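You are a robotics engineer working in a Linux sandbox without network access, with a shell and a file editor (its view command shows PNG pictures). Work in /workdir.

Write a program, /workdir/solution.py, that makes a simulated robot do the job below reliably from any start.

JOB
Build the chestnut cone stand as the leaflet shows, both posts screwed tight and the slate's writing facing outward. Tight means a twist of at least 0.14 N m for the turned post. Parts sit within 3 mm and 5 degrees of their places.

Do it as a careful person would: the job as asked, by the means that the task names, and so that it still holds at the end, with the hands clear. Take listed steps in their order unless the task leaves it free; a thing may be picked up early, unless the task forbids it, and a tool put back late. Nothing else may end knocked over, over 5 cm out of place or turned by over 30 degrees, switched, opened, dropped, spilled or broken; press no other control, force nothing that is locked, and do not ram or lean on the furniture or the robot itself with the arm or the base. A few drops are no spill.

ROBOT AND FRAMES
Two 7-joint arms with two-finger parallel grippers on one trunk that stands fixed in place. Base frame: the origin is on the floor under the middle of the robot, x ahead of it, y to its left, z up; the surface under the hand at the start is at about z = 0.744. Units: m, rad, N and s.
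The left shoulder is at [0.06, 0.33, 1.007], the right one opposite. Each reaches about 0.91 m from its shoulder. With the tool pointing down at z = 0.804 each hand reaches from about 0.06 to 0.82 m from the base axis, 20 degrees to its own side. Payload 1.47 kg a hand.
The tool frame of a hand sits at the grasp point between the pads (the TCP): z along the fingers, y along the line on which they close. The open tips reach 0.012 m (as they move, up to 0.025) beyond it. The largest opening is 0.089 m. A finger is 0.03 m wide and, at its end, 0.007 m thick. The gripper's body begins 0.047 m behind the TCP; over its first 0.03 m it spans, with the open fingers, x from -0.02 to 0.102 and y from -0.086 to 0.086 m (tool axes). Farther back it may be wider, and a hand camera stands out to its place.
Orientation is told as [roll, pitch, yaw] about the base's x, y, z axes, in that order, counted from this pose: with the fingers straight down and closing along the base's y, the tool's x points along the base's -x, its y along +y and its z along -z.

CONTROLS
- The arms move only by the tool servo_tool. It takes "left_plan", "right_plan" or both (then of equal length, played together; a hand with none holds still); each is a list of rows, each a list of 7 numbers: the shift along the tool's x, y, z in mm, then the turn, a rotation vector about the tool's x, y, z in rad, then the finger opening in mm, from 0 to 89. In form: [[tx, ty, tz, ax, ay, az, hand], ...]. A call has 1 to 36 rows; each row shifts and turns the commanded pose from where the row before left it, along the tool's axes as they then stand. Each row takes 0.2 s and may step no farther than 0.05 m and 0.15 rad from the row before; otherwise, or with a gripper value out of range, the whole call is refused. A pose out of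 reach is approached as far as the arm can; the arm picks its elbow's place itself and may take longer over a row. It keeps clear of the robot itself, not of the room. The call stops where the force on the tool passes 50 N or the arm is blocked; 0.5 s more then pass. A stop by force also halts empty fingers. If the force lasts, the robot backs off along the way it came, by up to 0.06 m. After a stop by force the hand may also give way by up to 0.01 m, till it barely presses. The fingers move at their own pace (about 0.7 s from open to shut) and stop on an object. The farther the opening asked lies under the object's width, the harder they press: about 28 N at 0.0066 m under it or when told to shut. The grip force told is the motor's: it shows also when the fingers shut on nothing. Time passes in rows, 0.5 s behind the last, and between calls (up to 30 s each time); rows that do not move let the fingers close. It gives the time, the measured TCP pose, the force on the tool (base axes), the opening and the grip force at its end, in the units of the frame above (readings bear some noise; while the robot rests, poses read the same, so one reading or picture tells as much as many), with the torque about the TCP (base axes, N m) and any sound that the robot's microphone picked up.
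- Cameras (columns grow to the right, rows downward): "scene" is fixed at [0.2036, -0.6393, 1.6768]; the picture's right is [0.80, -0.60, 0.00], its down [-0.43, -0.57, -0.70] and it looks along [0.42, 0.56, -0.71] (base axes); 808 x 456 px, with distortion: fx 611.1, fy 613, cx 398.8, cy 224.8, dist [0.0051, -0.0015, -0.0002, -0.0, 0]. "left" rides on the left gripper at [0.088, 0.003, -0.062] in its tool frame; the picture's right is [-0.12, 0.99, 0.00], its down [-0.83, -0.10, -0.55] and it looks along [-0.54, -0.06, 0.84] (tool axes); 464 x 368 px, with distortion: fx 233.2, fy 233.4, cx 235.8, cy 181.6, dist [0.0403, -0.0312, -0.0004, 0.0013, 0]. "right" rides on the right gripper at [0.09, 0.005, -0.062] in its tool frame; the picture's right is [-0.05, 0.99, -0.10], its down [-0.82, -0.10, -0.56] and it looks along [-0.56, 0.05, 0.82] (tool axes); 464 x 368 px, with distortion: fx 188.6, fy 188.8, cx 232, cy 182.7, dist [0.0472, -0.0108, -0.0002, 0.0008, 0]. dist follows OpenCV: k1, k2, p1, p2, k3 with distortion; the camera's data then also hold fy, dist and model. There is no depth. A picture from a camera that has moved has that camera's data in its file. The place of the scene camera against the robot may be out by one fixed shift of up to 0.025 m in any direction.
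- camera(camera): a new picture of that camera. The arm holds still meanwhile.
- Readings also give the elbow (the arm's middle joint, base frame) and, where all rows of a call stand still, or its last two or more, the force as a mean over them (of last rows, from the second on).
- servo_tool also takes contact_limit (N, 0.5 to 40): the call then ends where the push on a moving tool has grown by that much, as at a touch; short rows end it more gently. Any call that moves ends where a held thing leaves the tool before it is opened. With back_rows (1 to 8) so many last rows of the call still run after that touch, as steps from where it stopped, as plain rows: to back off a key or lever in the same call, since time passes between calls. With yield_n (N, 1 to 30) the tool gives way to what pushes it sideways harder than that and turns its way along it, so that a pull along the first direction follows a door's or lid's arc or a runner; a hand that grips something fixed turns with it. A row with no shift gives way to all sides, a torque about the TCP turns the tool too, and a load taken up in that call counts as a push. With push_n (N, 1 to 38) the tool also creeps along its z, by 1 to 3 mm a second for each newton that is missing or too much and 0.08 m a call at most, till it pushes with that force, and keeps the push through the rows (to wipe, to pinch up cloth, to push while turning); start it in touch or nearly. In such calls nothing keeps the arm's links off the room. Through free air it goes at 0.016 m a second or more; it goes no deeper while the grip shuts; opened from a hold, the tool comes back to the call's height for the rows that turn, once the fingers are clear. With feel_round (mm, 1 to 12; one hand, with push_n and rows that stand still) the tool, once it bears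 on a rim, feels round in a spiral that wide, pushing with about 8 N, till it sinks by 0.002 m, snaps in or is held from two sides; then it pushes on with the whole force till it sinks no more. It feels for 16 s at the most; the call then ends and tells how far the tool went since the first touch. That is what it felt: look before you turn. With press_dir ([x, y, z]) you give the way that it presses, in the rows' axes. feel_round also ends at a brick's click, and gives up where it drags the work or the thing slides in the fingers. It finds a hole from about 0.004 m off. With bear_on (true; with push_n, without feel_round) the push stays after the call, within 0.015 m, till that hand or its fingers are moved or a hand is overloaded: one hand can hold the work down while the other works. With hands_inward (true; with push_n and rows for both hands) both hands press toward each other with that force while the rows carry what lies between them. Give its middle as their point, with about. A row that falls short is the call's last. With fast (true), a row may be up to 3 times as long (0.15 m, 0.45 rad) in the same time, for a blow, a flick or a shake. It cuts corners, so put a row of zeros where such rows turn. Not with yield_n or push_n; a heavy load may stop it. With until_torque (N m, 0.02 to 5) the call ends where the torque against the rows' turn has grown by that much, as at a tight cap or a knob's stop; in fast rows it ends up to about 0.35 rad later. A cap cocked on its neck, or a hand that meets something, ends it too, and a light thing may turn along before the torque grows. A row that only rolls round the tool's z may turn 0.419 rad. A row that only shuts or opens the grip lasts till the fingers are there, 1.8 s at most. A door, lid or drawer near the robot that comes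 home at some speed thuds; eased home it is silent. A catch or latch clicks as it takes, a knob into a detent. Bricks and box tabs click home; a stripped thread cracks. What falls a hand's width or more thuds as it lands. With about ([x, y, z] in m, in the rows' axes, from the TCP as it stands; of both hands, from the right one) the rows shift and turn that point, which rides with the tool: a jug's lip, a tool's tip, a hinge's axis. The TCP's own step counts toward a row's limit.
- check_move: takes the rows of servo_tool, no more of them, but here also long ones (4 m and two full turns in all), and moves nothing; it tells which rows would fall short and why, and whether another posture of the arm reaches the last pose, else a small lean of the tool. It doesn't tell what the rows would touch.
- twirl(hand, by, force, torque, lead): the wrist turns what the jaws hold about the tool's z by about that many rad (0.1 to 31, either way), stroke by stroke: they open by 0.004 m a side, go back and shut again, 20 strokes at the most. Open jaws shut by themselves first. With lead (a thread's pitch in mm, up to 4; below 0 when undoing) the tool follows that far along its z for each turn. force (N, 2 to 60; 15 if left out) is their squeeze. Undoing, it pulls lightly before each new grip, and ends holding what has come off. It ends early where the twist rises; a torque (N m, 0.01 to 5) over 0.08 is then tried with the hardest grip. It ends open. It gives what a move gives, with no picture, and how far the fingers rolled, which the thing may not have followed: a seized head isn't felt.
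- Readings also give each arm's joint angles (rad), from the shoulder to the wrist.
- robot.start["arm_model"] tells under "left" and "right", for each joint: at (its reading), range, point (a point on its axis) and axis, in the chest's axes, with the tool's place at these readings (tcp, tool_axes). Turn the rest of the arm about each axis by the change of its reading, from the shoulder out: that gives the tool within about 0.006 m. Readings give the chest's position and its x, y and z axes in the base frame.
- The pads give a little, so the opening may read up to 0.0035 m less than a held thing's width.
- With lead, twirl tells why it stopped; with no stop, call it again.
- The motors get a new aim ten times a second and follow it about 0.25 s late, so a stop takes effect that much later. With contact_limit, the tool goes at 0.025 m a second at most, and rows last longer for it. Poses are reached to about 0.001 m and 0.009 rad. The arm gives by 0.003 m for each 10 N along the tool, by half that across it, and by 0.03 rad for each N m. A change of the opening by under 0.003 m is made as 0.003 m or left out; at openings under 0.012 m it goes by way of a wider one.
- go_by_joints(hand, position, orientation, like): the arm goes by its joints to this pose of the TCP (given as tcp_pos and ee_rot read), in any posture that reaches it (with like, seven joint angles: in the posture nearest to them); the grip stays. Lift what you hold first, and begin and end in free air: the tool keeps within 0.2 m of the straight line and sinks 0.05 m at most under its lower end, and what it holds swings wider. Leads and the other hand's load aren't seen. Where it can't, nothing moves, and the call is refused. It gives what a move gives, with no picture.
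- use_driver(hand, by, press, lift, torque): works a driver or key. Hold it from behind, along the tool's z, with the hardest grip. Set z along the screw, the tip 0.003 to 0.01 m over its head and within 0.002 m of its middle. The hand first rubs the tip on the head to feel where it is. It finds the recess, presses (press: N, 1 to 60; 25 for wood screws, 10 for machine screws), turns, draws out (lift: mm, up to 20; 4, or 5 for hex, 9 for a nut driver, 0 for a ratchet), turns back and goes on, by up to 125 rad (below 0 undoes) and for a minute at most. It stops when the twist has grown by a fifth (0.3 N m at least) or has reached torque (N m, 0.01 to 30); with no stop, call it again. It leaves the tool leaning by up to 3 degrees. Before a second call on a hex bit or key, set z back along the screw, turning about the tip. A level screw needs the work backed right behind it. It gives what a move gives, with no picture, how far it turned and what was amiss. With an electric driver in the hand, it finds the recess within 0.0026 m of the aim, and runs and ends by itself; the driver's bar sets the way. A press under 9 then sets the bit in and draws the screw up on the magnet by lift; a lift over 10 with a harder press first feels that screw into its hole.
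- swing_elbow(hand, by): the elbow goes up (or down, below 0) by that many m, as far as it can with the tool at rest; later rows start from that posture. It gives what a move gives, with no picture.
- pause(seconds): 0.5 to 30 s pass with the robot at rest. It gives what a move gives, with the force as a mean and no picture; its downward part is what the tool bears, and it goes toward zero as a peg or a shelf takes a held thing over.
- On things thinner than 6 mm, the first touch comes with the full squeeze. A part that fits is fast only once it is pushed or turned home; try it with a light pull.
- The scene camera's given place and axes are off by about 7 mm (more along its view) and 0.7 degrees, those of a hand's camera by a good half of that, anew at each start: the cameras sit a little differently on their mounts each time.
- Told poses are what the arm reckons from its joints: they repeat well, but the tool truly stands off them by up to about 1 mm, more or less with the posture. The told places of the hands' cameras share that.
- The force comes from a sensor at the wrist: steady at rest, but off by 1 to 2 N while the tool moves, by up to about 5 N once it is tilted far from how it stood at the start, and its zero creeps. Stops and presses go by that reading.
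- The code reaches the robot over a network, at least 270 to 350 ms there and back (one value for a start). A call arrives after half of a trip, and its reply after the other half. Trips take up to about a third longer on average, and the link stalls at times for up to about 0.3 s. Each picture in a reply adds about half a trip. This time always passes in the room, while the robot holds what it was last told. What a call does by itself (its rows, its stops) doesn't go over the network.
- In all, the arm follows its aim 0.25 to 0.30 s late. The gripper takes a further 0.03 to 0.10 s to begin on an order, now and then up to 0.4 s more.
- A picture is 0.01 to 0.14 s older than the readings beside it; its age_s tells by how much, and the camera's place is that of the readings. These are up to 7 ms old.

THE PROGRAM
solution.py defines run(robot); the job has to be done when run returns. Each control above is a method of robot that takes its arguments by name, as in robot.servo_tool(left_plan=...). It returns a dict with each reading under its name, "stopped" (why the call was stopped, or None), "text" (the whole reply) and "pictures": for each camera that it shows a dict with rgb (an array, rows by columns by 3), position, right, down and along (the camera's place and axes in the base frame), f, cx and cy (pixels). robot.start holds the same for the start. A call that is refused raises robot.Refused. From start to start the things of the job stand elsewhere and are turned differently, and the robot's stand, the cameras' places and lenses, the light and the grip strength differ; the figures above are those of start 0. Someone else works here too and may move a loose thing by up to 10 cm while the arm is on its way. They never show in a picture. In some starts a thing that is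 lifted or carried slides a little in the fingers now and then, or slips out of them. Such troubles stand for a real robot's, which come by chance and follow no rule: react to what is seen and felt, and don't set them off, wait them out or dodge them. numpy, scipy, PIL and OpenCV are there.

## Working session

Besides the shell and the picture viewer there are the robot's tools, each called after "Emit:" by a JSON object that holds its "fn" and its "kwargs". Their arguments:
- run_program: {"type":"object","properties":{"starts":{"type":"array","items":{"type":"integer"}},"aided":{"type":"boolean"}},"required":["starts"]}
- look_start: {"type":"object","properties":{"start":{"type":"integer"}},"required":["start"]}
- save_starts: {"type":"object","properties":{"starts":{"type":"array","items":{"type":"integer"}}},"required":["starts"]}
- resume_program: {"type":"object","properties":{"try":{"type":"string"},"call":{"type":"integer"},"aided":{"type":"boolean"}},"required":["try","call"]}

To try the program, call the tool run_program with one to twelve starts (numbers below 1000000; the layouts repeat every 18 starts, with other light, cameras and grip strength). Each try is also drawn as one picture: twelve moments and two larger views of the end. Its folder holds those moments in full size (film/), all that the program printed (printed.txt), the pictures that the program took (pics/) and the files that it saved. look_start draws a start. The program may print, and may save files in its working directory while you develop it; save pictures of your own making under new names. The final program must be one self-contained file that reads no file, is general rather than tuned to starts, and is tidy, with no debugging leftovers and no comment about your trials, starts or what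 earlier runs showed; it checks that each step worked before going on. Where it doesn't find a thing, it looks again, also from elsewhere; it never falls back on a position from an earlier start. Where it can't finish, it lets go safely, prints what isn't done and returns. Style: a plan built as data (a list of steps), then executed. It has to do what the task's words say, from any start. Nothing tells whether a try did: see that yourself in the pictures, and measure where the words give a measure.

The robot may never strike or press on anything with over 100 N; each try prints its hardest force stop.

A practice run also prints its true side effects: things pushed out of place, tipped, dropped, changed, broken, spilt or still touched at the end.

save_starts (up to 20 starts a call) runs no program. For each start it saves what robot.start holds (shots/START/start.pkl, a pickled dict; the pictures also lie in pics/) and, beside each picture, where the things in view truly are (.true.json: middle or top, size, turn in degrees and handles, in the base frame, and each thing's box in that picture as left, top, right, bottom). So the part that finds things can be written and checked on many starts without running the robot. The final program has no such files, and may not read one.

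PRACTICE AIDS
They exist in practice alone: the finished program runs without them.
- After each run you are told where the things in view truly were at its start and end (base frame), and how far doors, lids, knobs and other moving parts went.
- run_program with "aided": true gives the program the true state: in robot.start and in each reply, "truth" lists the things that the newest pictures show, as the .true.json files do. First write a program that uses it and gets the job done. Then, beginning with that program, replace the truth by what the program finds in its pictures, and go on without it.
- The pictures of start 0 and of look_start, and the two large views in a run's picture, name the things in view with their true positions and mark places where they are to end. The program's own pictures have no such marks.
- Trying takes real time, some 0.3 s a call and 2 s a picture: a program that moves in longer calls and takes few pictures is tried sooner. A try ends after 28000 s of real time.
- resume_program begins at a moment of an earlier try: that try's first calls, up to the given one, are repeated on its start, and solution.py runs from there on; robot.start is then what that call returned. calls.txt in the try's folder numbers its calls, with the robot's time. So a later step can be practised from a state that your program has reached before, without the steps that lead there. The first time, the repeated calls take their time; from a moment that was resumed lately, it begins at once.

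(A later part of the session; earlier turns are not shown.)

```bash
cd /workdir; wc -l src/*.py dev/*.py; cat src/a_geometry.py src/b_things.py
```

```text
   201 src/a_geometry.py
   239 src/b_things.py
   242 src/c_vision.py
   202 src/d_arm.py
   185 src/e_scene.py
   284 src/f_handling.py
   322 src/g_steps.py
    17 dev/an1.py
    15 dev/an2.py
    18 dev/an3.py
   143 dev/base.py
    51 dev/collect.py
    97 dev/geo.py
    37 dev/geo2.py
    14 dev/k0.py
    34 dev/lib.py
    60 dev/mock.py
    14 dev/mont.py
     7 dev/truth.py
    10 dev/v1.py
    13 dev/v2.py
    20 dev/v3.py
    20 dev/v4.py
  2245 total
"""Builds the chestnut cone stand: two posts screwed onto the foot, the rail, three cones, the slate.

The hand cameras find the parts by fitting their outlines, a planner chooses grasps and ways that keep
clear of everything else, and each step of the plan is checked before the next one begins.
Lengths are in mm, angles in rad, and a pose is a 4 x 4 matrix in the base frame.
"""
from collections import namedtuple
from itertools import islice, product

import cv2
import numpy as np
from numpy import pi, radians
from numpy.linalg import inv, norm
from scipy import ndimage
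from scipy.spatial.distance import cdist
from scipy.spatial.transform import Rotation

X, Y, Z = 0, 1, 2
UP = np.array([0.0, 0.0, 1.0])
DOWN = np.diag([-1.0, 1.0, -1.0, 1.0])  # the tool with its fingers down, closing along y


class Setback(Exception):
    """An action did not work; the step may be tried again."""


# ---------------------------------------------------------------- poses

def unit(v):
    return v / np.maximum(norm(v, axis=-1, keepdims=True), 1e-12)


def wrap(angle):
    return (angle + pi) % (2 * pi) - pi


def circle(count):
    """So many angles, spread evenly round a full turn."""
    return np.arange(count) * 2 * pi / count


def shift(x=0.0, y=0.0, z=0.0):
    pose = np.eye(4)
    pose[:3, 3] = x, y, z
    return pose


def spin(axis, angle, size=3):
    """Rotation matrices about a coordinate axis, one for each angle."""
    i, j = (axis + 1) % 3, (axis + 2) % 3
    out = np.zeros(np.shape(angle) + (size, size)) + np.eye(size)
    out[..., i, i] = out[..., j, j] = np.cos(angle)
    out[..., j, i] = np.sin(angle)
    out[..., i, j] = -out[..., j, i]
    return out


def turn(axis, angle):
    return spin(axis, angle, 4)


def frame(axes, origin):
    pose = np.zeros(np.shape(axes)[:-2] + (4, 4))
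    pose[..., :3, :3], pose[..., :3, 3], pose[..., 3, 3] = axes, origin, 1
    return pose


def nudge(twist):
    """The pose for a shift and a rotation vector, given as six numbers."""
    return frame(Rotation.from_rotvec(twist[..., 3:]).as_matrix(), twist[..., :3])


def twist_of(pose):
    return np.concatenate([pose[..., :3, 3], Rotation.from_matrix(pose[..., :3, :3]).as_rotvec()], -1)


def apart(a, b):
    """The distance and the angle between two poses."""
    twist = twist_of(inv(a) @ b)
    return norm(twist[..., :3], axis=-1), norm(twist[..., 3:], axis=-1)


def place(pose, points):
    """Points of a pose's own frame in its parent frame; the pose may be a stack of poses."""
    return np.asarray(points, float) @ np.swapaxes(pose[..., :3, :3], -1, -2) + pose[..., None, :3, 3]


def line(a, b, step, swing=0.12):
    """Evenly spaced poses that lead straight from a (left out) to b."""
    distance, angle = apart(a, b)
    count = int(max(distance / step, angle / swing)) + 1
    return a @ nudge(np.outer(np.arange(1, count + 1) / count, twist_of(inv(a) @ b)))


def grid(*axes):
    return np.array(list(product(*axes)), float)


# ---------------------------------------------------------------- the arm's shape

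UPPER_ARM = np.array([52.5, 0.0, 293.0])
FOREARM = np.array([-77.5, 0.0, 342.5])
WRIST_TO_TOOL = np.array([-76.0, 0.0, 246.8])
JOINT_LOW = np.array([-2.0, -1.6, -2.2, 0.5, -2.95, 0.12, -2.98])  # elbow up, wrist never flipped
JOINT_HIGH = np.array([2.0, 1.95, 2.2, 2.9, 2.95, 2.7, 2.98])
OPEN = 89.0
FINGER_HALF_WIDTH = 15.0


def tip_length(width):
    """How far the fingertips reach beyond the grasp point at this opening."""
    return np.sqrt(55.0 ** 2 - (width / 2 - 9) ** 2) - 29.7


def hand_balls(width):
    """The gripper with its camera as balls (x, y, z, radius) in the tool frame."""
    y, z = width / 2, tip_length(width)
    finger = np.vstack([
        grid([-11.5, -4, 4, 11.5], [y + 3.5], z - np.array([3.5, 11, 19, 27, 35]), [3.5]),
        grid([-8, 8], [y + 9], [z - 45], [8]),
        grid([-7, 7], [y + 18], [z - 54], [8]),
        grid([-6, 6], [y + 26], [z - 62], [9]),
        grid([-7, 7], [y / 2 + 15], [z / 2 - 61], [10]),
        [[0, 0.65 * y + 34, 0.65 * z - 73, 11], [0, 0.3 * y + 37, 0.3 * z - 83, 12],
         [0, 10, -66, 20], [0, 30, -91, 21], [0, 14, -115, 33]]])
    body = [[0, 0, -90, 23], [0, 0, -145, 41], [0, 0, -180, 45], [0, 0, -215, 45], [0, 0, -247, 50],
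            [-42, 0, -122, 27], [-42, 0, -150, 27], [97, 0, -73, 27], [68, 0, -105, 14], [50, 0, -125, 14]]
    return np.vstack([finger, finger * [1, -1, 1, 1], body])


class Kinematics:
    """Forward and inverse kinematics of one seven-joint arm."""

    def __init__(self, side):
        self.shoulder = np.array([60.0, 330.0 * side, 1007.0])
        self.signs = np.array([-side, 1, -side, 1, -side, 1, -side], float)

    def links(self, joints):
        """The frames of elbow, wrist and tool."""
        q = np.moveaxis(joints * self.signs, -1, 0)
        upper = spin(Z, q[0]) @ spin(Y, q[1]) @ spin(Z, q[2])
        fore = upper @ spin(Y, q[3])
        hand = fore @ spin(Z, q[4]) @ spin(Y, q[5])
        elbow = self.shoulder + upper @ UPPER_ARM
        wrist = elbow + fore @ FOREARM
        return frame(fore, elbow), frame(hand, wrist), frame(hand @ spin(Z, q[6] + pi), wrist + hand @ WRIST_TO_TOOL)

    def tool(self, joints):
        return self.links(joints)[2]

    def link_balls(self, joints):
        """Centres and radii of balls that cover forearm and wrist."""
        elbow, wrist, _ = self.links(joints)
        fore = place(elbow, [[0, 0, 0], [-60, 0, 50], [-77, 0, 120], [-77, 0, 190], [-77, 0, 265]])
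        hand = place(wrist, [[0, -32, 0], [0, 32, 0], [-45, -32, 0], [-45, 32, 0]])
        return np.concatenate([fore, hand], -2), np.array([85, 70, 52, 55, 65, 52, 52, 52, 52.0])

    def postures(self, pose):
        """Joint angles that reach a pose, sampled over the last joint."""
        q7 = np.linspace(-2.85, 2.85, 96)
        hand = pose[:3, :3] @ spin(Z, -pi - q7)
        wrist = pose[:3, 3] - hand @ WRIST_TO_TOOL - self.shoulder
        a, b = norm(UPPER_ARM), norm(FOREARM)
        cos4 = ((wrist ** 2).sum(1) - a * a - b * b) / (2 * a * b)
        if cos4.min() >= 1:
            return np.empty((0, 7))
        q4 = np.arccos(np.clip(cos4, -1, 1)) + np.arcsin(UPPER_ARM[X] / a) - np.arcsin(FOREARM[X] / b)
        in_fore, in_hand = spin(Y, -q4) @ UPPER_ARM + FOREARM, np.einsum('nji,nj->ni', hand, wrist)
        sin5 = -in_hand[:, Y] / in_fore[:, X]
        keep = np.flatnonzero((abs(cos4) < 1) & (abs(sin5) < 1))
        q5 = wrap(np.r_[np.arcsin(sin5[keep]), pi - np.arcsin(sin5[keep])])
        q7, hand, q4, in_fore, in_hand = (v[np.r_[keep, keep]] for v in (q7, hand, q4, in_fore, in_hand))
        q6 = wrap(np.arctan2(in_fore[:, X] * np.cos(q5), in_fore[:, Z]) - np.arctan2(in_hand[:, X], in_hand[:, Z]))
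        upper = hand @ (spin(Y, q4) @ spin(Z, q5) @ spin(Y, q6)).swapaxes(1, 2)
        q1, q3 = np.arctan2(upper[:, 1, 2], upper[:, 0, 2]), np.arctan2(upper[:, 2, 1], -upper[:, 2, 0])
        q2 = np.arccos(np.clip(upper[:, 2, 2], -1, 1))
        joints = np.r_[np.c_[q1, q2, q3, q4, q5, q6, q7],
                       np.c_[wrap(q1 + pi), -q2, wrap(q3 + pi), q4, q5, q6, q7]] * self.signs
        return joints[((joints > JOINT_LOW + 0.1) & (joints < JOINT_HIGH - 0.1)).all(1)]

    def track(self, joints, poses):
        """The postures that the servo takes along these poses, or None where it would not get through."""
        scale, path = np.array([1e-3] * 3 + [1] * 3), []
        for pose in poses:
            for _ in range(8):
                tools = self.tool(joints + np.vstack([np.zeros(7), 1e-5 * np.eye(7)]))
                twists = twist_of(inv(tools[0]) @ np.concatenate([tools[1:], pose[None]])) * scale
                if norm(twists[7]) < 3e-4:
                    break
                step = np.linalg.pinv(twists[:7].T * 1e5) @ twists[7]
                joints = joints + step * min(1, 0.15 / abs(step).max())
            else:
                return None
            path.append(joints)


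def awkwardness(joints):
    """How far postures are from easy ones: elbow up, not stretched out, no joint near its limit."""
    room = np.minimum(joints - JOINT_LOW, JOINT_HIGH - joints)
    return (joints ** 2) @ [0.1, 0, 0.5, 0, 0.03, 0, 0.01] + 5 * (np.maximum(0.45 - room, 0) ** 2).sum(-1)


# ---------------------------------------------------------------- shapes and outlines

WARM, DARK, STONE, YELLOW = range(4)  # tones: wood, paper or brass; slate or shadow; marble; brass


def box_distance(points, length, width, height):
    beyond = abs(points - [0, 0, height / 2]) - np.array([length, width, height]) / 2
    return norm(np.maximum(beyond, 0), axis=-1) + np.minimum(beyond.max(-1), 0)


def round_distance(points, low, high, low_radius, high_radius):
    radius = np.interp(points[..., Z], [low, high], [low_radius, high_radius])
    side = np.hypot(points[..., X], points[..., Y]) - radius
    end = abs(points[..., Z] - (low + high) / 2) - (high - low) / 2
    return np.hypot(np.maximum(side, 0), np.maximum(end, 0)) + np.minimum(np.maximum(side, end), 0)


def edge(points, tangents, outward, tone, shown):
    """Outline rows: a point, the edge's direction, the way out of the thing, its tone, and whether it shows."""
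    rows = np.zeros((len(points), 11))
    rows[:, :3], rows[:, 3:6], rows[:, 6:9], rows[:, 9], rows[:, 10] = points, tangents, outward, tone, shown
    return rows


def box_outline(eye, sizes, tone, origin=(0, 0, 0), top_face=False):
    """The silhouette of a box that stands on its origin, or else the rim of its top."""
    half, rows = np.array(sizes) / 2, []
    for along, a, b in product((X, Y, Z), (-1, 1), (-1, 1)):
        first, second = a * np.eye(3)[(along + 1) % 3], b * np.eye(3)[(along + 2) % 3]
        count = max(4, int(sizes[along] ** 0.55))
        points = origin + half * (UP + first + second + np.outer(np.linspace(-1, 1, count + 2)[1:-1], np.eye(3)[along]))
        shown = (first + second)[Z] > 0 if top_face else ((eye - points) @ first) * ((eye - points) @ second) < 0
        rows.append(edge(points, np.eye(3)[along], first + second, tone, shown))
    return np.vstack(rows)


def ring_outline(centre, radius, count, side=1):
    """A level circle that is warm inside (side 1) or outside (side -1)."""
    out = spin(Z, circle(count))[:, :, X]
    return edge(centre + radius * out, np.cross(UP, out), side * out, WARM, True)


def round_outline(eye, low, high, low_radius, high_radius, count, ends=()):
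    """The silhouette of a tapered rod, with that of its lower (-1) or upper (1) end."""
    slope, rows = (high_radius - low_radius) / (high - low), []
    height = np.linspace(low, high, count + 2)[1:-1]
    radius = low_radius + slope * (height - low)
    spread = np.arccos(np.clip((low_radius + slope * (eye[Z] - low)) / max(np.hypot(*eye[:2]), 1e-6), -1, 1))
    for side in (-1, 1):
        out = spin(Z, np.arctan2(eye[Y], eye[X]) + side * spread)[:, X]
        rows.append(edge(np.outer(radius, out) + np.outer(height, UP), UP + slope * out, out, WARM, 0 < spread < pi))
    for end in ends:
        ring = ring_outline(UP * high, high_radius, 28) if end > 0 else ring_outline(UP * low, low_radius, 28)
        sight, wall = eye - ring[:, :3], ring[:, 6:9] - slope * UP
        ring[:, 10] = (sight * wall).sum(1) * sight[:, Z] * end < 0
        ring[:, 6:9] = wall + end * UP
        rows.append(ring)
    return np.vstack(rows)


# ---------------------------------------------------------------- the things on the table

CELL = 4.0
TABLE_X, TABLE_Y = np.arange(240, 1041, CELL), np.arange(-720, 721, CELL)  # where the parts are looked for


class Thing:
    """A thing with a pose. Its shape is given at nominal size; all parts of a kit share one scale."""
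    tone = WARM
    rests = [np.eye(4)]  # how it can lie on the table
    middle = np.zeros(3)

    def __init__(self, scale):
        self.scale = scale
        self.base, self.seat = None, np.eye(4)  # the thing that it is fitted to, if any, and its pose on that

    @property
    def pose(self):
        return self.base.pose @ self.sized(self.seat) if self.base else self.seat

    @pose.setter
    def pose(self, pose):
        self.base, self.seat = None, pose

    def sized(self, pose):
        return frame(pose[:3, :3], pose[:3, 3] * self.scale)

    def point(self, x, y, z):
        return place(self.pose, [np.array([x, y, z]) * self.scale])[0]

    @property
    def centre(self):
        return self.point(*self.middle)

    def distance(self, points):
        return self.scale * self.solid((points - self.pose[:3, 3]) @ (self.pose[:3, :3] / self.scale))

    def probes(self, rest):
        """Rows (x, y, z, tone, weight) that tell where the resting thing is (weight > 0) and is not."""
        level = place(rest, [self.middle])[0, Z]
        points = grid(np.arange(-180, 181, 4), np.arange(-60, 61, 4), [level])
        depth = self.solid(place(inv(rest), points))
        groups = [(points[depth < -2], 1), (points[(depth > 4) & (depth < 9)], -1)]
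        picked = [(group[np.linspace(0, len(group) - 1, 47).astype(int)], sign) for group, sign in groups]
        return np.vstack([np.c_[group, np.tile([self.tone, sign / 47], (47, 1))] for group, sign in picked])


class Foot(Thing):
    name = 'foot'
    tone = STONE
    middle = np.array([0, 0, 24.0])

    def solid(self, p):
        studs = round_distance(np.stack([abs(p[..., X]) - 145, p[..., Y] - 15, p[..., Z]], -1), 24, 32, 3, 3)
        return np.minimum(box_distance(p, 340, 115, 24), studs)

    def outline(self, eye):
        return np.vstack([box_outline(eye, (340, 115, 24), STONE, top_face=True)]
                         + [ring_outline([x, 15, 24], 11.5, 16) for x in (-80, 0, 80)])

    def probes(self, rest):
        return np.vstack([grid([-84, -76, -4, 4, 76, 84], [11, 19], [24], [WARM], [0.4 / 12]),
                          grid(range(-56, 57, 16), [-40], [24], [DARK], [0.1 / 8]),
                          grid(range(-150, 151, 50), [-48, -15, 46], [24], [STONE], [0.5 / 21]),
                          grid(range(-150, 151, 60), [-75, 75], [24], [STONE], [-0.4 / 12]),
                          grid([-192, 192], [-30, 30], [24], [STONE], [-0.1 / 4])])


class Post(Thing):
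    """Its origin is at the brass end, and z leads to the peg."""
    name = 'post'
    middle = np.array([0, 0, 50.0])
    rests = [shift(-50, 0, 12.8) @ turn(Y, radians(90.6)), np.eye(4)]
    balls = np.vstack([grid([0], [0], range(10, 80, 13), [14]), [0, 0, 97, 7]])

    def solid(self, p):
        return np.minimum(round_distance(p, 0, 85, 12.5, 12), round_distance(p, 80, 103, 5, 5))

    def outline(self, eye):
        return np.vstack([round_outline(eye, 0, 12, 12.8, 12.8, 3, [-1]), round_outline(eye, 27, 42, 10.7, 12, 3),
                          round_outline(eye, 42, 84.5, 12, 12, 10, [1]), round_outline(eye, 91, 99, 5, 5, 3)])

    def probes(self, rest):
        ends = place(rest, grid([0], [-4, 4], [4, 8, 83, 95]))
        ends[:, Z] = ends[:, Z].mean()
        return np.vstack([super().probes(rest), np.c_[ends, [YELLOW] * 8, [0.15, 0.15, -0.15, -0.15] * 2]])


class Rail(Thing):
    name = 'rail'
    middle = np.array([0, 0, 6.0])
    balls = grid(np.linspace(-158, 158, 15), [-22, 22], [6], [9])

    def solid(self, p):
        hole = np.hypot(p[..., X] - 80 * np.clip(np.round(p[..., X] / 80), -1, 1), p[..., Y])
        return np.maximum(box_distance(p, 330, 58, 12), 22.7 - hole)

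    def outline(self, eye):
        rows = [box_outline(eye, (330, 58, 12), WARM)]
        for x, face in product((-80, 0, 80), (-1, 1)):
            ring = ring_outline([x, 0, 6 + 6 * face], 22.7, 16, -1)
            sight = eye - ring[:, :3]
            through = ring[:, :3] - sight * (12 * face / sight[:, [Z]])
            ring[:, 10] = np.hypot(through[:, X] - x, through[:, Y]) < 22.7
            rows.append(ring)
        return np.vstack(rows)


class Cone(Thing):
    """Its origin is at the tip, and z leads to the mouth."""
    name = 'cone'
    middle = np.array([0, 0, 100.0])
    rests = [shift(-100, 0, 1.5) @ turn(Y, radians(80.2))]
    balls = np.array([[0, 0, z, 3 + 0.18 * z] for z in (2, 12, 25, 42, 62, 85, 112, 140, 150)])

    @staticmethod
    def radius(height):
        return np.interp(height, [0, 160], [2, 30])

    def solid(self, p):
        return round_distance(p, 0, 160, 2, 30)

    def outline(self, eye):
        return round_outline(eye, 0, 160.5, 2.2, 30, 24, [1])


class Slate(Thing):
    """Its origin is in the middle of its lower edge; once it is read, the writing is on the side of -y."""
    name = 'slate'
    tone = DARK
    middle = np.array([0, 0, 30.0])
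    rests = [shift(0, 30, 3.5) @ turn(X, pi / 2)]
    balls = grid(np.linspace(-60, 60, 7), [0], [5, 30, 55], [8])
    read = False

    def solid(self, p):
        return box_distance(p, 130, 7, 60)

    def outline(self, eye):
        return box_outline(eye, (130, 7, 60), DARK)


class Holder(Thing):
    name = 'slate holder'
    middle = np.array([0, 0, 8.0])
    groove = shift(z=6)

    def solid(self, p):
        return box_distance(p, 150, 50, 16)

    def outline(self, eye):
        return box_outline(eye, (150, 50, 16), WARM)

    def probes(self, rest):
        """The holder is looked for with the slate in it."""
        return np.vstack([super().probes(rest), grid(range(-54, 55, 12), [0], [40], [DARK], [0.06])])


class Room:
    """What the arms keep off besides the parts: the table, whatever stands behind them, the robot's trunk."""

    def __init__(self):
        self.table = 744.0
        self.front = np.full(len(TABLE_Y), TABLE_X[0])  # for each y, from where to where the table top was seen
        self.back = np.full(len(TABLE_Y), 820.0)

    def distance(self, points):
        x, y, height = points[..., X], points[..., Y], points[..., Z] - self.table
        behind = np.maximum(np.interp(y, TABLE_Y, self.back) + 0.25 * height - x, height - 300)
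        trunk = np.maximum(np.hypot(x - 60, abs(y) - 330) - 90, height - 420)
        return np.minimum.reduce([height + 4, behind, trunk, np.hypot(x + 40, y) - 100])


def gap(obstacles, centres, radii):
    """The least distance from each set of balls to the obstacles."""
    far = np.full(centres.shape[:-2], 1e3)
    return np.min([far] + [(obstacle.distance(centres) - radii).min(-1) for obstacle in obstacles], 0)
```

```bash
cd /workdir; cat src/c_vision.py
```

```text
# ---------------------------------------------------------------- seeing

def camera_pose(picture):
    axes = Rotation.from_matrix(np.c_[picture['right'], picture['down'], picture['along']]).as_matrix()
    return frame(axes, 1000 * np.array(picture['position']))


def sample(image, pixels):
    """Reads an image at an array of (column, row) places."""
    spots = np.float32(pixels).reshape(len(pixels), -1, 2)
    return cv2.remap(image, spots, None, cv2.INTER_LINEAR).reshape(pixels.shape[:-1] + image.shape[2:])


class Camera:
    """A hand camera: how it sits on the tool, how that is to be corrected, and the table's colour in it."""

    def __init__(self, picture, tool):
        self.gaze = inv(tool) @ camera_pose(picture) @ turn(X, radians(13))  # the middle of the part without fingers
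        self.correction = np.eye(4)
        self.tint = None


class View:
    """One picture as maps of the tones, with the arms' balls as a screen in front of it."""

    def __init__(self, picture, camera, centres, radii):
        self.camera, self.told = camera, camera_pose(picture)
        self.focal, self.axis = np.array([picture['f'], picture['fy']]), np.array([picture['cx'], picture['cy']])
        self.distortion = picture['dist']
        rgb = cv2.GaussianBlur(np.float32(picture['rgb']), (0, 0), 0.6) + 0.1
        if camera.tint is None:
            camera.tint = np.median((rgb / rgb.mean(2, keepdims=True))[40:230, 80:-80], (0, 1))
        self.rgb = rgb / camera.tint
        red, green, blue = cv2.split(self.rgb)
        self.warmth = (red - blue) / (red + blue + 15)
        self.light = self.rgb.max(2) / np.percentile(self.rgb, 60).astype(np.float32)
        warm = np.clip((self.warmth - 0.09) / 0.12, 0, 1)
        self.tones = np.dstack([warm, np.clip((0.8 - self.light) / 0.2, 0, 1) * (1 - warm),
                                np.clip((self.warmth - 0.015) / 0.03, 0, 1) * (1 - warm),
                                np.clip((green - blue) / np.maximum(red - blue, 1) - 0.3, 0, 1) * warm])
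        self.screen = np.zeros(warm.shape, np.float32)
        self.screen[4:-4, 4:-4] = 1e4
        pixels, depth = self.project(centres)
        stretch = norm(centres - self.eye, axis=1) / np.maximum(depth, 1)
        for i in np.argsort(-depth):
            if depth[i] > radii[i] + 10 and stretch[i] < 2:
                size, (u, v) = 2 * self.focal[0] * (radii[i] + 2) / depth[i] + 5, pixels[i] - self.axis
                shape = (pixels[i].tolist(), (size * stretch[i], size), np.degrees(np.arctan2(v, u)))
                cv2.ellipse(self.screen, shape, float(depth[i] - radii[i]), -1)

    @property
    def eye(self):
        return (self.told @ self.camera.correction)[:3, 3]

    def project(self, points):
        """Pixels and depths of points."""
        pose = self.told @ self.camera.correction
        local = (points - pose[:3, 3]) @ pose[:3, :3]
        flat = local[..., :2] / np.maximum(local[..., 2:], 1)
        k1, k2, p1, p2, _ = self.distortion
        square = np.minimum((flat ** 2).sum(-1, keepdims=True), 2.5)
        gain = 1 + k1 * square + k2 * square ** 2 + 2 * np.clip(flat, -2, 2) @ [[p2], [p1]]
        return (flat * gain + square * [p2, p1]) * self.focal + self.axis, local[..., Z]

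    def shows(self, points):
        """Which points lie in the picture and are not behind an arm."""
        pixels, depth = self.project(points)
        return (depth > 30) & (depth < sample(self.screen, np.round(pixels)))

    def outline(self, thing):
        rows = thing.outline(place(inv(thing.pose), [self.eye])[0] / thing.scale)
        return rows[rows[:, 10] > 0]

    def pixels(self, thing, points):
        return self.project(place(thing.pose, np.asarray(points) * thing.scale))[0]

    def match(self, thing, others, reach):
        """Looks across the thing's outline, so many pixels each way, for the edges that belong to it."""
        rows = self.outline(thing)
        points = place(thing.pose, rows[:, :3] * thing.scale)
        keep = self.shows(points) if len(rows) else np.zeros(0, bool)
        if keep.any():
            others = [other for other in others if other is not thing and other.distance(thing.centre) < 260]
            sight = unit(self.eye - points)
            keep &= ~meets(others, points, sight)
            keep &= ~meets([other for other in others if other.tone == thing.tone], points, -sight)
        if not keep.any():
            return None
        rows, tone = rows[keep], rows[keep, 9].astype(int)
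        pixels = self.pixels(thing, rows[:, :3])
        across = unit(self.pixels(thing, rows[:, :3] + 0.1 * rows[:, 3:6]) - pixels) @ [[0, 1], [-1, 0]]
        across *= np.sign((across * (self.pixels(thing, rows[:, :3] + 0.1 * rows[:, 6:9]) - pixels)).sum(1))[:, None]
        steps = np.arange(-reach - 2, reach + 2.1, 0.5)
        strength = self.edge_strength(pixels[:, None] + across[:, None] * steps[:, None], tone)
        offset, peak = nearest_peak(strength, steps[2:-2], reach)
        return Match(rows[:, :3], tone, pixels + across * offset[:, None], across, offset, peak > 0.3)

    def edge_strength(self, lines, tone):
        """Along lines that lead out of a thing: how much each place looks like the end of its tone."""
        def fall(values):
            return cv2.GaussianBlur(values[:, :-4] - values[:, 4:], (5, 1), 0.8)
        tones, light = sample(self.tones, lines), sample(self.light, lines)
        stone = np.hypot(4 * fall(np.log(light + 0.05)), 20 * fall(np.minimum(sample(self.warmth, lines), 0.08)))
        dark = -3 * fall(light) * (tones[:, :-4, DARK] > 0.2)
        return np.choose(tone[:, None], [fall(tones[..., WARM]), dark, stone])


Match = namedtuple('Match', 'points tone pixels across offset found')


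def nearest_peak(strength, steps, reach):
    """For each row, the place and height of a strong peak near the middle."""
    rows = np.arange(len(strength))
    at = (strength * np.exp(-0.5 * (steps / reach) ** 2)).argmax(1)
    for _ in range(3):
        at = np.clip(at, 1, len(steps) - 2)
        before, peak, after = around = strength[rows, at + np.array([[-1], [0], [1]])]
        fine = steps[at] + 0.25 * np.clip((after - before) / np.maximum(2 * peak - before - after, 1e-6), -1, 1)
        at += around.argmax(0) - 1
    return fine, peak


def meets(things, points, directions):
    """Which rays run into one of the things within a hand's length."""
    length, hit = np.full(len(points), 1.0), np.zeros(len(points), bool)
    for _ in range(12 if things else 0):
        free = np.min([thing.distance(points + length[:, None] * directions) for thing in things], 0)
        hit |= free < 0.5 + 0.01 * length
        length = np.minimum(length + np.maximum(free, 4), 170)
    return hit


def adjust(update, spread, things, views, others, reaches):
    """Finds the numbers with which update() lays the things' outlines on the edges in the views.

    Three more numbers take up how far blur lets the edges of each tone swell.
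    """
    def misfit(trial):
        update(trial[3:] * spread)
        return np.concatenate([np.zeros(0)] + [
            (((view.pixels(thing, m.points) - m.pixels) * m.across).sum(1) + 0.2 * trial[m.tone])[m.found]
            for view, thing, m in matches if m])
    numbers, identity = np.zeros(3 + len(spread)), np.eye(3 + len(spread))
    for reach in reaches:
        matches = [(view, thing, view.match(thing, others, reach)) for view, thing in product(views, things)]
        miss, step = misfit(numbers), 0 * numbers
        slopes = np.array([misfit(numbers + 1e-3 * row) - miss for row in identity]) * 1e3
        for _ in range(5):
            weighted = slopes / (0.25 + ((miss + step @ slopes) / reach) ** 2)
            step = -np.linalg.solve(weighted @ slopes.T + identity, weighted @ miss + numbers)
        numbers = numbers + step
        update(numbers[3:] * spread)


def fit(thing, views, others, spread=(8, 8, 0, 0, 0, 0.1), axes=np.eye(3), reaches=(9, 6, 3, 2, 1.5)):
    """Moves a thing onto its outline; spread tells how free it is to shift along and turn about the axes."""
    pivot, free = frame(axes, thing.centre), np.flatnonzero(spread)
    start = inv(pivot) @ thing.pose

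    def update(numbers):
        thing.pose = pivot @ nudge(numbers @ np.eye(6)[free]) @ start
    riders = [other for other in others if other.base is thing and isinstance(thing, Holder)]
    adjust(update, np.array(spread)[free], [thing] + riders, views, others, reaches)
    return agreement(thing, views, others)


def agreement(thing, views, others, within=1.6):
    """The share of the thing's outline that is found where it should be, and how many points were looked at."""
    matches = [match for match in (view.match(thing, others, within + 1) for view in views) if match]
    count = sum(len(match.found) for match in matches)
    return sum((match.found & (abs(match.offset) < within)).sum() for match in matches) / (count + 2), count


def from_above(views, layers, height, masks=None):
    """Lays pictures on the level plane at this height; steep, near views count most. Gives sums and weights."""
    points = np.stack(np.meshgrid(TABLE_X, TABLE_Y, height, indexing='ij'), -1)[:, :, 0]
    total = weights = 0
    for i, (view, layer) in enumerate(zip(views, layers)):
        pixels, length = view.project(points)[0], norm(view.eye - points, axis=-1)
        weight = view.shows(points) * ((view.eye[Z] - height) / length) ** 6 * (400 / length) ** 2
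        weight = np.float32(weight * (sample(masks[i], pixels) if masks else 1))[..., None]
        total, weights = total + weight * np.atleast_3d(sample(layer, pixels)), weights + weight
    return total, weights


def table_extent(views, level):
    """For each y, the least and the greatest x at which the bare table top shows."""
    layers = [np.float32((view.warmth < 0.025) & (view.light > 0.3)) for view in views]
    total, weights = from_above(views, layers, level)
    labels = ndimage.label(ndimage.binary_opening((total > 0.5 * weights + 1e-4)[..., 0], np.ones((4, 4))))[0]
    bare = labels == 1 + np.bincount(labels.ravel(), minlength=2)[1:].argmax()
    limits = [np.where(bare, sign * TABLE_X[:, None], sign * 600).max(0) for sign in (-1, 1)]
    front, back = [ndimage.minimum_filter1d(ndimage.maximum_filter1d(limit, 41), 51) for limit in limits]
    return -front, back


def unexplained(view, known):
    """A mask of the picture without the known things."""
    mask = np.ones(view.light.shape, np.float32)
    for thing in known:
        pixels, depth = view.project(place(thing.pose, view.outline(thing)[:, :3] * thing.scale))
        if len(depth) and depth.min() > 30 and thing.tone != STONE:
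            cv2.fillConvexPoly(mask, cv2.convexHull(np.int32(pixels)), 0)
    return cv2.erode(mask, np.ones((5, 5)))


def guesses(thing, rest, level, views, known, back, count=3):
    """The likeliest poses of a thing that rests on a level, as pairs of score and pose."""
    probes, pad = thing.probes(rest), 60
    masks, maps = [unexplained(view, known) for view in views], {}
    for height in set(probes[:, Z]):
        total, weights = from_above(views, [view.tones for view in views], level + height * thing.scale, masks)
        tones = (total + 0.3 * 0.002) / (weights + 0.002)
        maps[height] = [np.pad(tones[..., tone], pad) for tone in (WARM, DARK, STONE, YELLOW)]
    found, rows, columns = [], len(TABLE_X), len(TABLE_Y)
    for yaw in circle(90):
        score = np.float32(TABLE_X[:, None] > back) * -1
        cells = np.round(place(turn(Z, yaw), probes[:, :3] * thing.scale) / CELL).astype(int) + pad
        for (i, j, _), (_, _, height, tone, weight) in zip(cells, probes.tolist()):
            score += weight * maps[height][int(tone)][i:i + rows, j:j + columns]
        i, j = np.unravel_index(score.argmax(), score.shape)
        found.append((score[i, j], shift(TABLE_X[i], TABLE_Y[j], level) @ turn(Z, yaw) @ thing.sized(rest)))
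    best = []
    for score, pose in sorted(found, key=lambda guess: -guess[0]):
        if len(best) < count and all(np.hypot(*apart(pose, other) / np.array([80, 0.8])) > 1 for _, other in best):
            best.append((score, pose))
    return best


def calibrate(foot, views, others):
    """Fits the foot's pose and scale together with the cameras' seats on their hands."""
    cameras = list({view.camera: None for view in views})
    pose, scale, seats = foot.pose, foot.scale, [camera.correction for camera in cameras]

    def update(numbers):
        foot.pose, foot.scale = shift(*numbers[:3]) @ pose @ turn(Z, numbers[3]), scale + numbers[4]
        for camera, seat, twist in zip(cameras, seats, numbers[5:].reshape(-1, 6)):
            camera.correction = seat @ nudge(twist)
    spread = np.array([20, 20, 20, 0.1, 0.1] + [6, 6, 6, 0.012, 0.012, 0.012] * len(cameras))
    adjust(update, spread, [foot], views, others, (12, 9, 6, 4, 2, 1.5, 1.5))
```

```bash
cd /workdir; cat src/d_arm.py src/e_scene.py
```

```text
# ---------------------------------------------------------------- moving an arm

JOINT_WEIGHT = np.array([1.0, 1.0, 0.8, 0.8, 0.5, 0.5, 0.3])


def travel(a, b):
    return norm((a - b) * JOINT_WEIGHT, axis=-1)


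def fill_in(way, step):
    """Postures along the straight pieces of a way, its start left out."""
    pieces = [np.linspace(a, b, int(travel(a, b) / step) + 2)[1:] for a, b in zip(way, way[1:])]
    return np.vstack(pieces)


class Link:
    """The robot, with its newest readings."""

    def __init__(self, robot):
        self.robot, self.reading = robot, robot.start

    def call(self, control, **arguments):
        try:
            reply = getattr(self.robot, control)(**arguments)
        except self.robot.Refused as refusal:
            raise Setback(f'{control} was refused: {refusal}') from refusal
        self.reading = {**self.reading, **reply}
        return reply


class Arm(Kinematics):
    """One arm: its readings, its ways round the obstacles, and what it holds."""

    def __init__(self, name, side, link, scene):
        super().__init__(side)
        self.name, self.link, self.scene = name, link, scene
        self.home = np.array([-0.75, -0.35, 0.0, 1.95, 0.0, 1.35, 0.0])
        self.camera = Camera(link.reading['pictures'][name], self.pose)
        self.opening = OPEN
        self.aim = self.pose  # the commanded pose, from which the servo's rows go on
        self.held = self.hold = None  # the thing in the fingers, and its pose in the tool frame

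    def read(self, key):
        return np.array(self.link.reading[f'{self.name}_{key}'], float)

    @property
    def pose(self):
        return frame(Rotation.from_euler('xyz', self.read('ee_rot')).as_matrix(), 1000 * self.read('tcp_pos')) @ DOWN

    @property
    def joints(self):
        return self.read('joint angles')

    @property
    def width(self):
        return 1000 * float(self.read('gripper_width'))

    @property
    def squeeze(self):
        return float(self.read('finger_force'))

    # -- planning

    def tool_balls(self, width=None, load=None):
        """The hand's balls, with those of a load (a thing and its pose in the tool frame)."""
        balls = hand_balls(self.width if width is None else width)
        thing, hold = load or (self.held, self.hold)
        if thing:
            own = thing.balls * thing.scale
            balls = np.vstack([balls, np.c_[place(hold, own[:, :3]), own[:, 3]]])
        return balls

    def body(self, joints, balls):
        centres, radii = self.link_balls(joints)
        return np.concatenate([centres, place(self.tool(joints), balls[:, :3])], -2), np.r_[radii, balls[:, 3]]

    def distance(self, points):
        centres, radii = self.body(self.joints, hand_balls(self.width))
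        return (cdist(points.reshape(-1, 3), centres) - radii).min(1).reshape(points.shape[:-1])

    @property
    def other(self):
        return next(arm for arm in self.scene.arms if arm is not self)

    def obstacles(self, *besides):
        """The things to keep clear of. The other arm counts only with a load; without one it is parked first."""
        things = [thing for thing in self.scene.things if thing not in (self.held, *besides)]
        return things + [self.other] * bool(self.other.held)

    def clearance(self, joints, balls, obstacles):
        """How near the arm comes to the obstacles and, from its wrist on, to the room."""
        centres, radii = self.body(joints, balls)
        return np.minimum(gap(obstacles, centres, radii), gap([self.scene.room], centres[..., 5:, :], radii[5:]))

    def posture(self, pose, near):
        """The cost and the joint angles of an easy posture for a pose, not far from a given one."""
        joints = self.postures(pose)
        if not len(joints):
            return np.inf, None
        cost = awkwardness(joints) + 0.3 * travel(joints, near)
        return cost.min(), joints[cost.argmin()]

    def servo_path(self, joints, poses):
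        """The postures along these poses, or None if the servo would come near a limit or fall short."""
        path = self.track(joints, poses)
        low, high = np.minimum(JOINT_LOW, joints - 0.02), np.maximum(JOINT_HIGH, joints + 0.02)
        return path if path is not None and (path > low).all() and (path < high).all() else None

    def routes(self, start, goal, balls, obstacles, tries=120):
        """Yields lists of postures between which straight joint moves lead from start to goal in free air."""
        ends = self.clearance(np.array([start, goal]), balls, obstacles) - 2
        chance = np.random.default_rng(0)
        for attempt in range(tries):
            rise = (0.08 * attempt if attempt < 7 else chance.uniform(0.1, 0.6)) * np.array([0, -1, 0, 0, 0, 0.6, 0])
            spread = np.clip(0.01 * (attempt - 6), 0, 0.3)
            shares = [0.05, 0.95] if attempt < 7 else np.sort(chance.beta(0.5, 0.5, (2, 7)), 0)
            vias = [np.clip(start + share * (goal - start) + rise + chance.normal(0, spread, 7),
                            JOINT_LOW + 0.15, JOINT_HIGH - 0.15) for share in shares]
            way = [start, *vias, goal] if attempt else [start, goal]
            path = fill_in(way, 0.025)
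            margin = np.minimum(ends[0] + 80 * travel(path, start), ends[1] + 80 * travel(path, goal))
            if all((self.clearance(path[part], balls, obstacles) > np.minimum(margin[part], 30)).all()
                   for part in (slice(None, None, 5), slice(None))):
                yield way

    def carriage(self, start, goal, balls, obstacles, onward):
        """Poses by which the servo can bring a load to a posture and then go through the onward poses, or None."""
        for way in islice(self.routes(start, goal, balls, obstacles, 60), 4):
            poses = [self.tool(start)]
            for pose in self.tool(fill_in(way, 0.05)):
                poses.extend(line(poses[-1], pose, 40.0, 0.13))
            path = self.servo_path(start, np.concatenate([poses, onward]))
            if path is not None and gap(obstacles, *self.link_balls(path)).min() > 0:
                return np.array(poses[1:])
        return None

    # -- moving

    def command(self, control, **arguments):
        """Calls a control that moves the arm; tells why it stopped early, if it did."""
        stopped = self.link.call(control, **arguments)['stopped']
        if stopped or control != 'servo_tool':
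            self.aim = self.pose
        if stopped and 'left the tool' in stopped:
            raise Setback('the part slipped out of the fingers')
        return stopped

    def follow(self, poses, **options):
        """Takes the tool through the poses, a row for each."""
        for first in range(0, len(poses), 36):
            chunk = np.concatenate([self.aim[None], poses[first:first + 36]])
            twists = twist_of(inv(chunk[:-1]) @ chunk[1:])
            rows = np.c_[twists, np.full(len(twists), self.opening)].tolist()
            self.aim = chunk[-1]
            stopped = self.command('servo_tool', **{f'{self.name}_plan': rows}, **options)
            if stopped:
                return stopped
        return None

    def sweep(self, poses):
        """Takes the tool through poses in free air."""
        stopped = self.follow(poses)
        if stopped or apart(self.pose, poses[-1])[0] > 6:
            self.aim = self.pose
            raise Setback(f'the {self.name} hand did not get through: {stopped or "it fell short"}')

    def move(self, pose, step=20.0):
        self.sweep(line(self.aim, pose, step))

    def touch(self, pose, force=3.0, step=3.0):
        """A slow straight move that ends at a touch; tells whether it touched."""
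        return bool(self.follow(line(self.aim, pose, step), contact_limit=force))

    def grip(self, opening):
        before, self.opening = self.opening, float(np.clip(opening, 0, OPEN))
        if self.opening != before:
            self.follow(self.aim[None])

    def go(self, goal):
        """Goes round the obstacles to a posture, with the hand empty."""
        way = next(self.routes(self.joints, goal, self.tool_balls(), self.obstacles() + [self.other]), None)
        if way is None:
            raise Setback(f'there is no free way for the {self.name} arm')
        for joints in fill_in(way, 1.2):
            pose = self.tool(joints)
            orientation = Rotation.from_matrix((pose @ DOWN)[:3, :3]).as_euler('xyz')
            stopped = self.command('go_by_joints', hand=self.name, position=(pose[:3, 3] / 1000).tolist(),
                                   orientation=orientation.tolist(), like=joints.tolist())
            if stopped:
                raise Setback(f'the {self.name} arm was stopped: {stopped}')
            self.aim = pose

    def park(self):
        if not self.held and apart(self.pose, self.tool(self.home))[0] > 20:
            self.go(self.home)

    def look(self):
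        picture = self.link.call('camera', camera=self.name)['pictures'][self.name]
        bodies = [arm.body(arm.joints, hand_balls(arm.width)) for arm in self.scene.arms]
        return View(picture, self.camera, *map(np.concatenate, zip(*bodies)))


# ---------------------------------------------------------------- knowing where things are

class Scene:
    """The arms, the room and the things, and the ways to look at them."""

    def __init__(self, robot):
        link = Link(robot)
        self.arms = [Arm('left', 1, link, self), Arm('right', -1, link, self)]
        self.room, self.foot, self.things = Room(), Foot(1.0), []

    def all(self, kind):
        return [thing for thing in self.things if isinstance(thing, kind)]

    def loose(self, kind):
        return [thing for thing in self.all(kind) if thing.base is not self.foot]

    def fitted(self, seat):
        """The part in this seat of the foot, or None."""
        return next((thing for thing in self.things if thing.base is self.foot and thing.seat is seat), None)

    def viewpoints(self, arm, target, distance, directions, rolls):
        """Postures that show the target from these directions (cost, azimuth, slant), the cheapest first."""
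        found = []
        for (cost, azimuth, slant), roll in product(directions, rolls):
            eye = shift(*target) @ turn(Z, azimuth) @ turn(Y, slant) @ turn(Z, roll - azimuth) @ shift(z=distance)
            effort, joints = arm.posture(eye @ DOWN @ inv(arm.camera.gaze), arm.joints)
            if joints is not None:
                found.append((cost + effort, joints))
        room = arm.clearance(np.reshape([joints for _, joints in found], (-1, 7)), hand_balls(OPEN), arm.obstacles())
        return sorted((option for option, free in zip(found, room) if free > 25), key=lambda option: option[0])

    def view_from(self, arm, joints):
        arm.other.park()
        arm.go(joints)
        arm.grip(OPEN)
        return arm.look()

    def inspect(self, thing, side, slant, distance=210):
        """A picture of a thing from as near to this side (a level direction) and slant as a free hand gets."""
        wish = unit(side * [1, 1, 0]) * np.sin(slant) + UP * np.cos(slant)
        angles = np.vstack([[0, 0], grid(circle(12), [0.3, 0.55, 0.8, 1.05])])
        rays = (spin(Z, angles[:, 0]) @ spin(Y, angles[:, 1]))[:, :, Z]
        costs = 4 * norm(rays - wish, axis=1)
        options = []
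        for arm in (arm for arm in self.arms if not arm.held):
            blocked = meets(arm.obstacles(thing, thing.base), thing.centre + 20 * rays, rays)
            directions = np.c_[costs + 3 * blocked, angles][costs < 5]
            options += [(*best, arm) for best in self.viewpoints(arm, thing.centre, distance, directions, circle(8))[:1]]
        if not options:
            raise Setback(f'no hand can get a view of the {thing.name}')
        _, joints, arm = min(options, key=lambda option: option[0])
        return self.view_from(arm, joints)

    def survey(self, spots=((490, 280), (780, 280))):
        """Pictures of the whole table from above; each hand takes the spots on its own side."""
        views = []
        for arm, (x, y) in product(self.arms, spots):
            target = (x, np.copysign(y, arm.shoulder[Y]), self.room.table)
            options = self.viewpoints(arm, target, 410, [(0, 0, 0), (3, pi, 0.3)], [-pi / 2, pi / 2])
            views += [self.view_from(arm, joints) for _, joints in options[:1]]
        return views

    def tour(self, arm, target, count=5):
        """Pictures of a point from poses that differ as much as the arm's reach allows."""
        options = self.viewpoints(arm, target, 280, grid([0], circle(8), [0.35, 0.7]), circle(8))
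        joints = np.reshape([option[1] for option in options], (-1, 7))
        joints = joints[arm.tool(joints)[:, Z, 3] > self.room.table + 125]
        poses, novelty, chosen = arm.tool(joints), np.full(len(joints), 9.0), []
        for _ in range(min(count, len(joints))):
            best = np.argmax(novelty - awkwardness(joints))
            distance, angle = apart(poses[best], poses)
            novelty = np.minimum(novelty, angle + distance / 300)
            chosen.append(joints[best])
        return [self.view_from(arm, posture) for posture in sorted(chosen, key=lambda posture: posture[6])]

    def find_foot(self, views):
        """Finds the foot, and from it the kit's scale, the table's height and the cameras' seats."""
        self.room.front, self.room.back = table_extent(views, self.room.table)
        self.foot.pose = guesses(self.foot, np.eye(4), self.room.table, views, [], self.room.back)[0][1]
        return self.calibrate(views)

    def calibrate(self, views):
        calibrate(self.foot, views, self.things)
        if agreement(self.foot, views, self.things)[0] < 0.7:
            return False
        self.room.table = self.foot.pose[Z, 3]
        self.room.front, self.room.back = table_extent(views, self.room.table)
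        self.things = [self.foot]
        return True

    def find(self, kind, views):
        """Looks for one more thing of this kind, on the table and then on the foot; tells whether it is there."""
        thing = kind(self.foot.scale)
        best_merit, best_pose = 1.3, None
        for level, rest in product((self.room.table, self.foot.centre[Z]), kind.rests):
            for score, thing.pose in guesses(thing, rest, level, views, self.things, self.room.back):
                merit = score + fit(thing, views, self.things)[0] if score > 0.35 else 0
                if merit > best_merit:
                    best_merit, best_pose = merit, thing.pose
            if best_merit > 1.7:
                break
        if best_pose is not None:
            thing.pose = best_pose
            self.things.append(thing)
        return best_pose is not None

    def find_missing(self, views):
        """Looks for whatever of the kit is not known; tells whether all of it is known now."""
        for kind, count in KIT.items():
            if kind is Slate and self.all(Holder) and not self.all(Slate):
                slate = Slate(self.foot.scale)
                slate.base, slate.seat = self.all(Holder)[0], Holder.groove
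                if agreement(slate, views, self.things, 2.5)[0] > 0.35:
                    self.things.append(slate)
            while len(self.all(kind)) < count and self.find(kind, views):
                pass
        return all(len(self.all(kind)) == count for kind, count in KIT.items())

    def learn(self):
        """Finds everything for the first time."""
        for arm in self.arms:
            arm.park()
        self.things = []
        views = self.survey()
        if not self.find_foot(views):
            views += self.survey(SECOND_LOOK)
            if not self.find_foot(views):
                raise Setback('the foot was not found')
        self.find_missing(views)
        close = [view for arm in self.arms[::-1] for view in self.tour(arm, self.foot.centre)]
        if not self.calibrate(views + close):
            self.things = []
            raise Setback('the pictures of the foot do not agree')
        self.complete(views)

    def complete(self, views):
        if not self.find_missing(views):
            self.find_missing(views + self.survey(SECOND_LOOK))

    def relearn(self):
        """Looks over the table again, and finds anew whatever is not where it was."""
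        views = self.survey()
        if fit(self.foot, views, self.things)[0] < 0.6:
            self.foot.pose = guesses(self.foot, np.eye(4), self.room.table, views, [], self.room.back)[0][1]
            fit(self.foot, views, self.things)
        for thing in self.things[1:]:
            share = agreement(thing, views, self.things, 2.5)[0] if thing.base else fit(thing, views, self.things)[0]
            if share < (0.35 if thing.base else 0.7):
                self.things.remove(thing)
        self.complete(views)

    def confirm(self, thing, view):
        """Refits a thing in a close picture, checks that its neighbours are in place, and tells how far it is off."""
        thing = thing.base or thing
        before = thing.pose
        share, count = fit(thing, [view], self.things, spread=(3, 3, 0, 0, 0, 0.03))
        if count < 12:
            thing.pose = before
        elif share < 0.55:
            thing.pose = before
            raise Setback(f'the {thing.name} is not where it was')
        for other in self.things[1:]:
            share, count = agreement(other, [view], self.things, 5) if not other.base else (1, 0)
            if count > 35 and share < 0.3 and norm(other.centre - thing.centre) < 200:
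                raise Setback(f'the {other.name} is not where it was')
        distance, angle = apart(before, thing.pose)
        return distance + 60 * angle

    def free_spots(self, radius, wish, besides, count=3):
        """Places on the table with so much room round them, the nearest to the wish first."""
        spots = grid(np.arange(420, 701, 20), np.arange(-500, 501, 20), [self.room.table])
        room = np.minimum.reduce([gap([thing for thing in self.things if thing is not besides], spots[:, None], 0),
                                  spots[:, X] - 40 - np.interp(spots[:, Y], TABLE_Y, self.room.front),
                                  np.interp(spots[:, Y], TABLE_Y, self.room.back) - spots[:, X]])
        spots, chosen = spots[room > radius], []
        for spot in spots[np.argsort(norm(spots[:, :2] - wish, axis=1))]:
            if len(chosen) < count and all(norm(spot - other) > 70 for other in chosen):
                chosen.append(spot)
        return chosen


KIT = {Rail: 1, Holder: 1, Slate: 1, Cone: 3, Post: 2}  # besides the foot, in the order of looking for them
SECOND_LOOK = ((480, 60), (720, 60), (600, 480))
```

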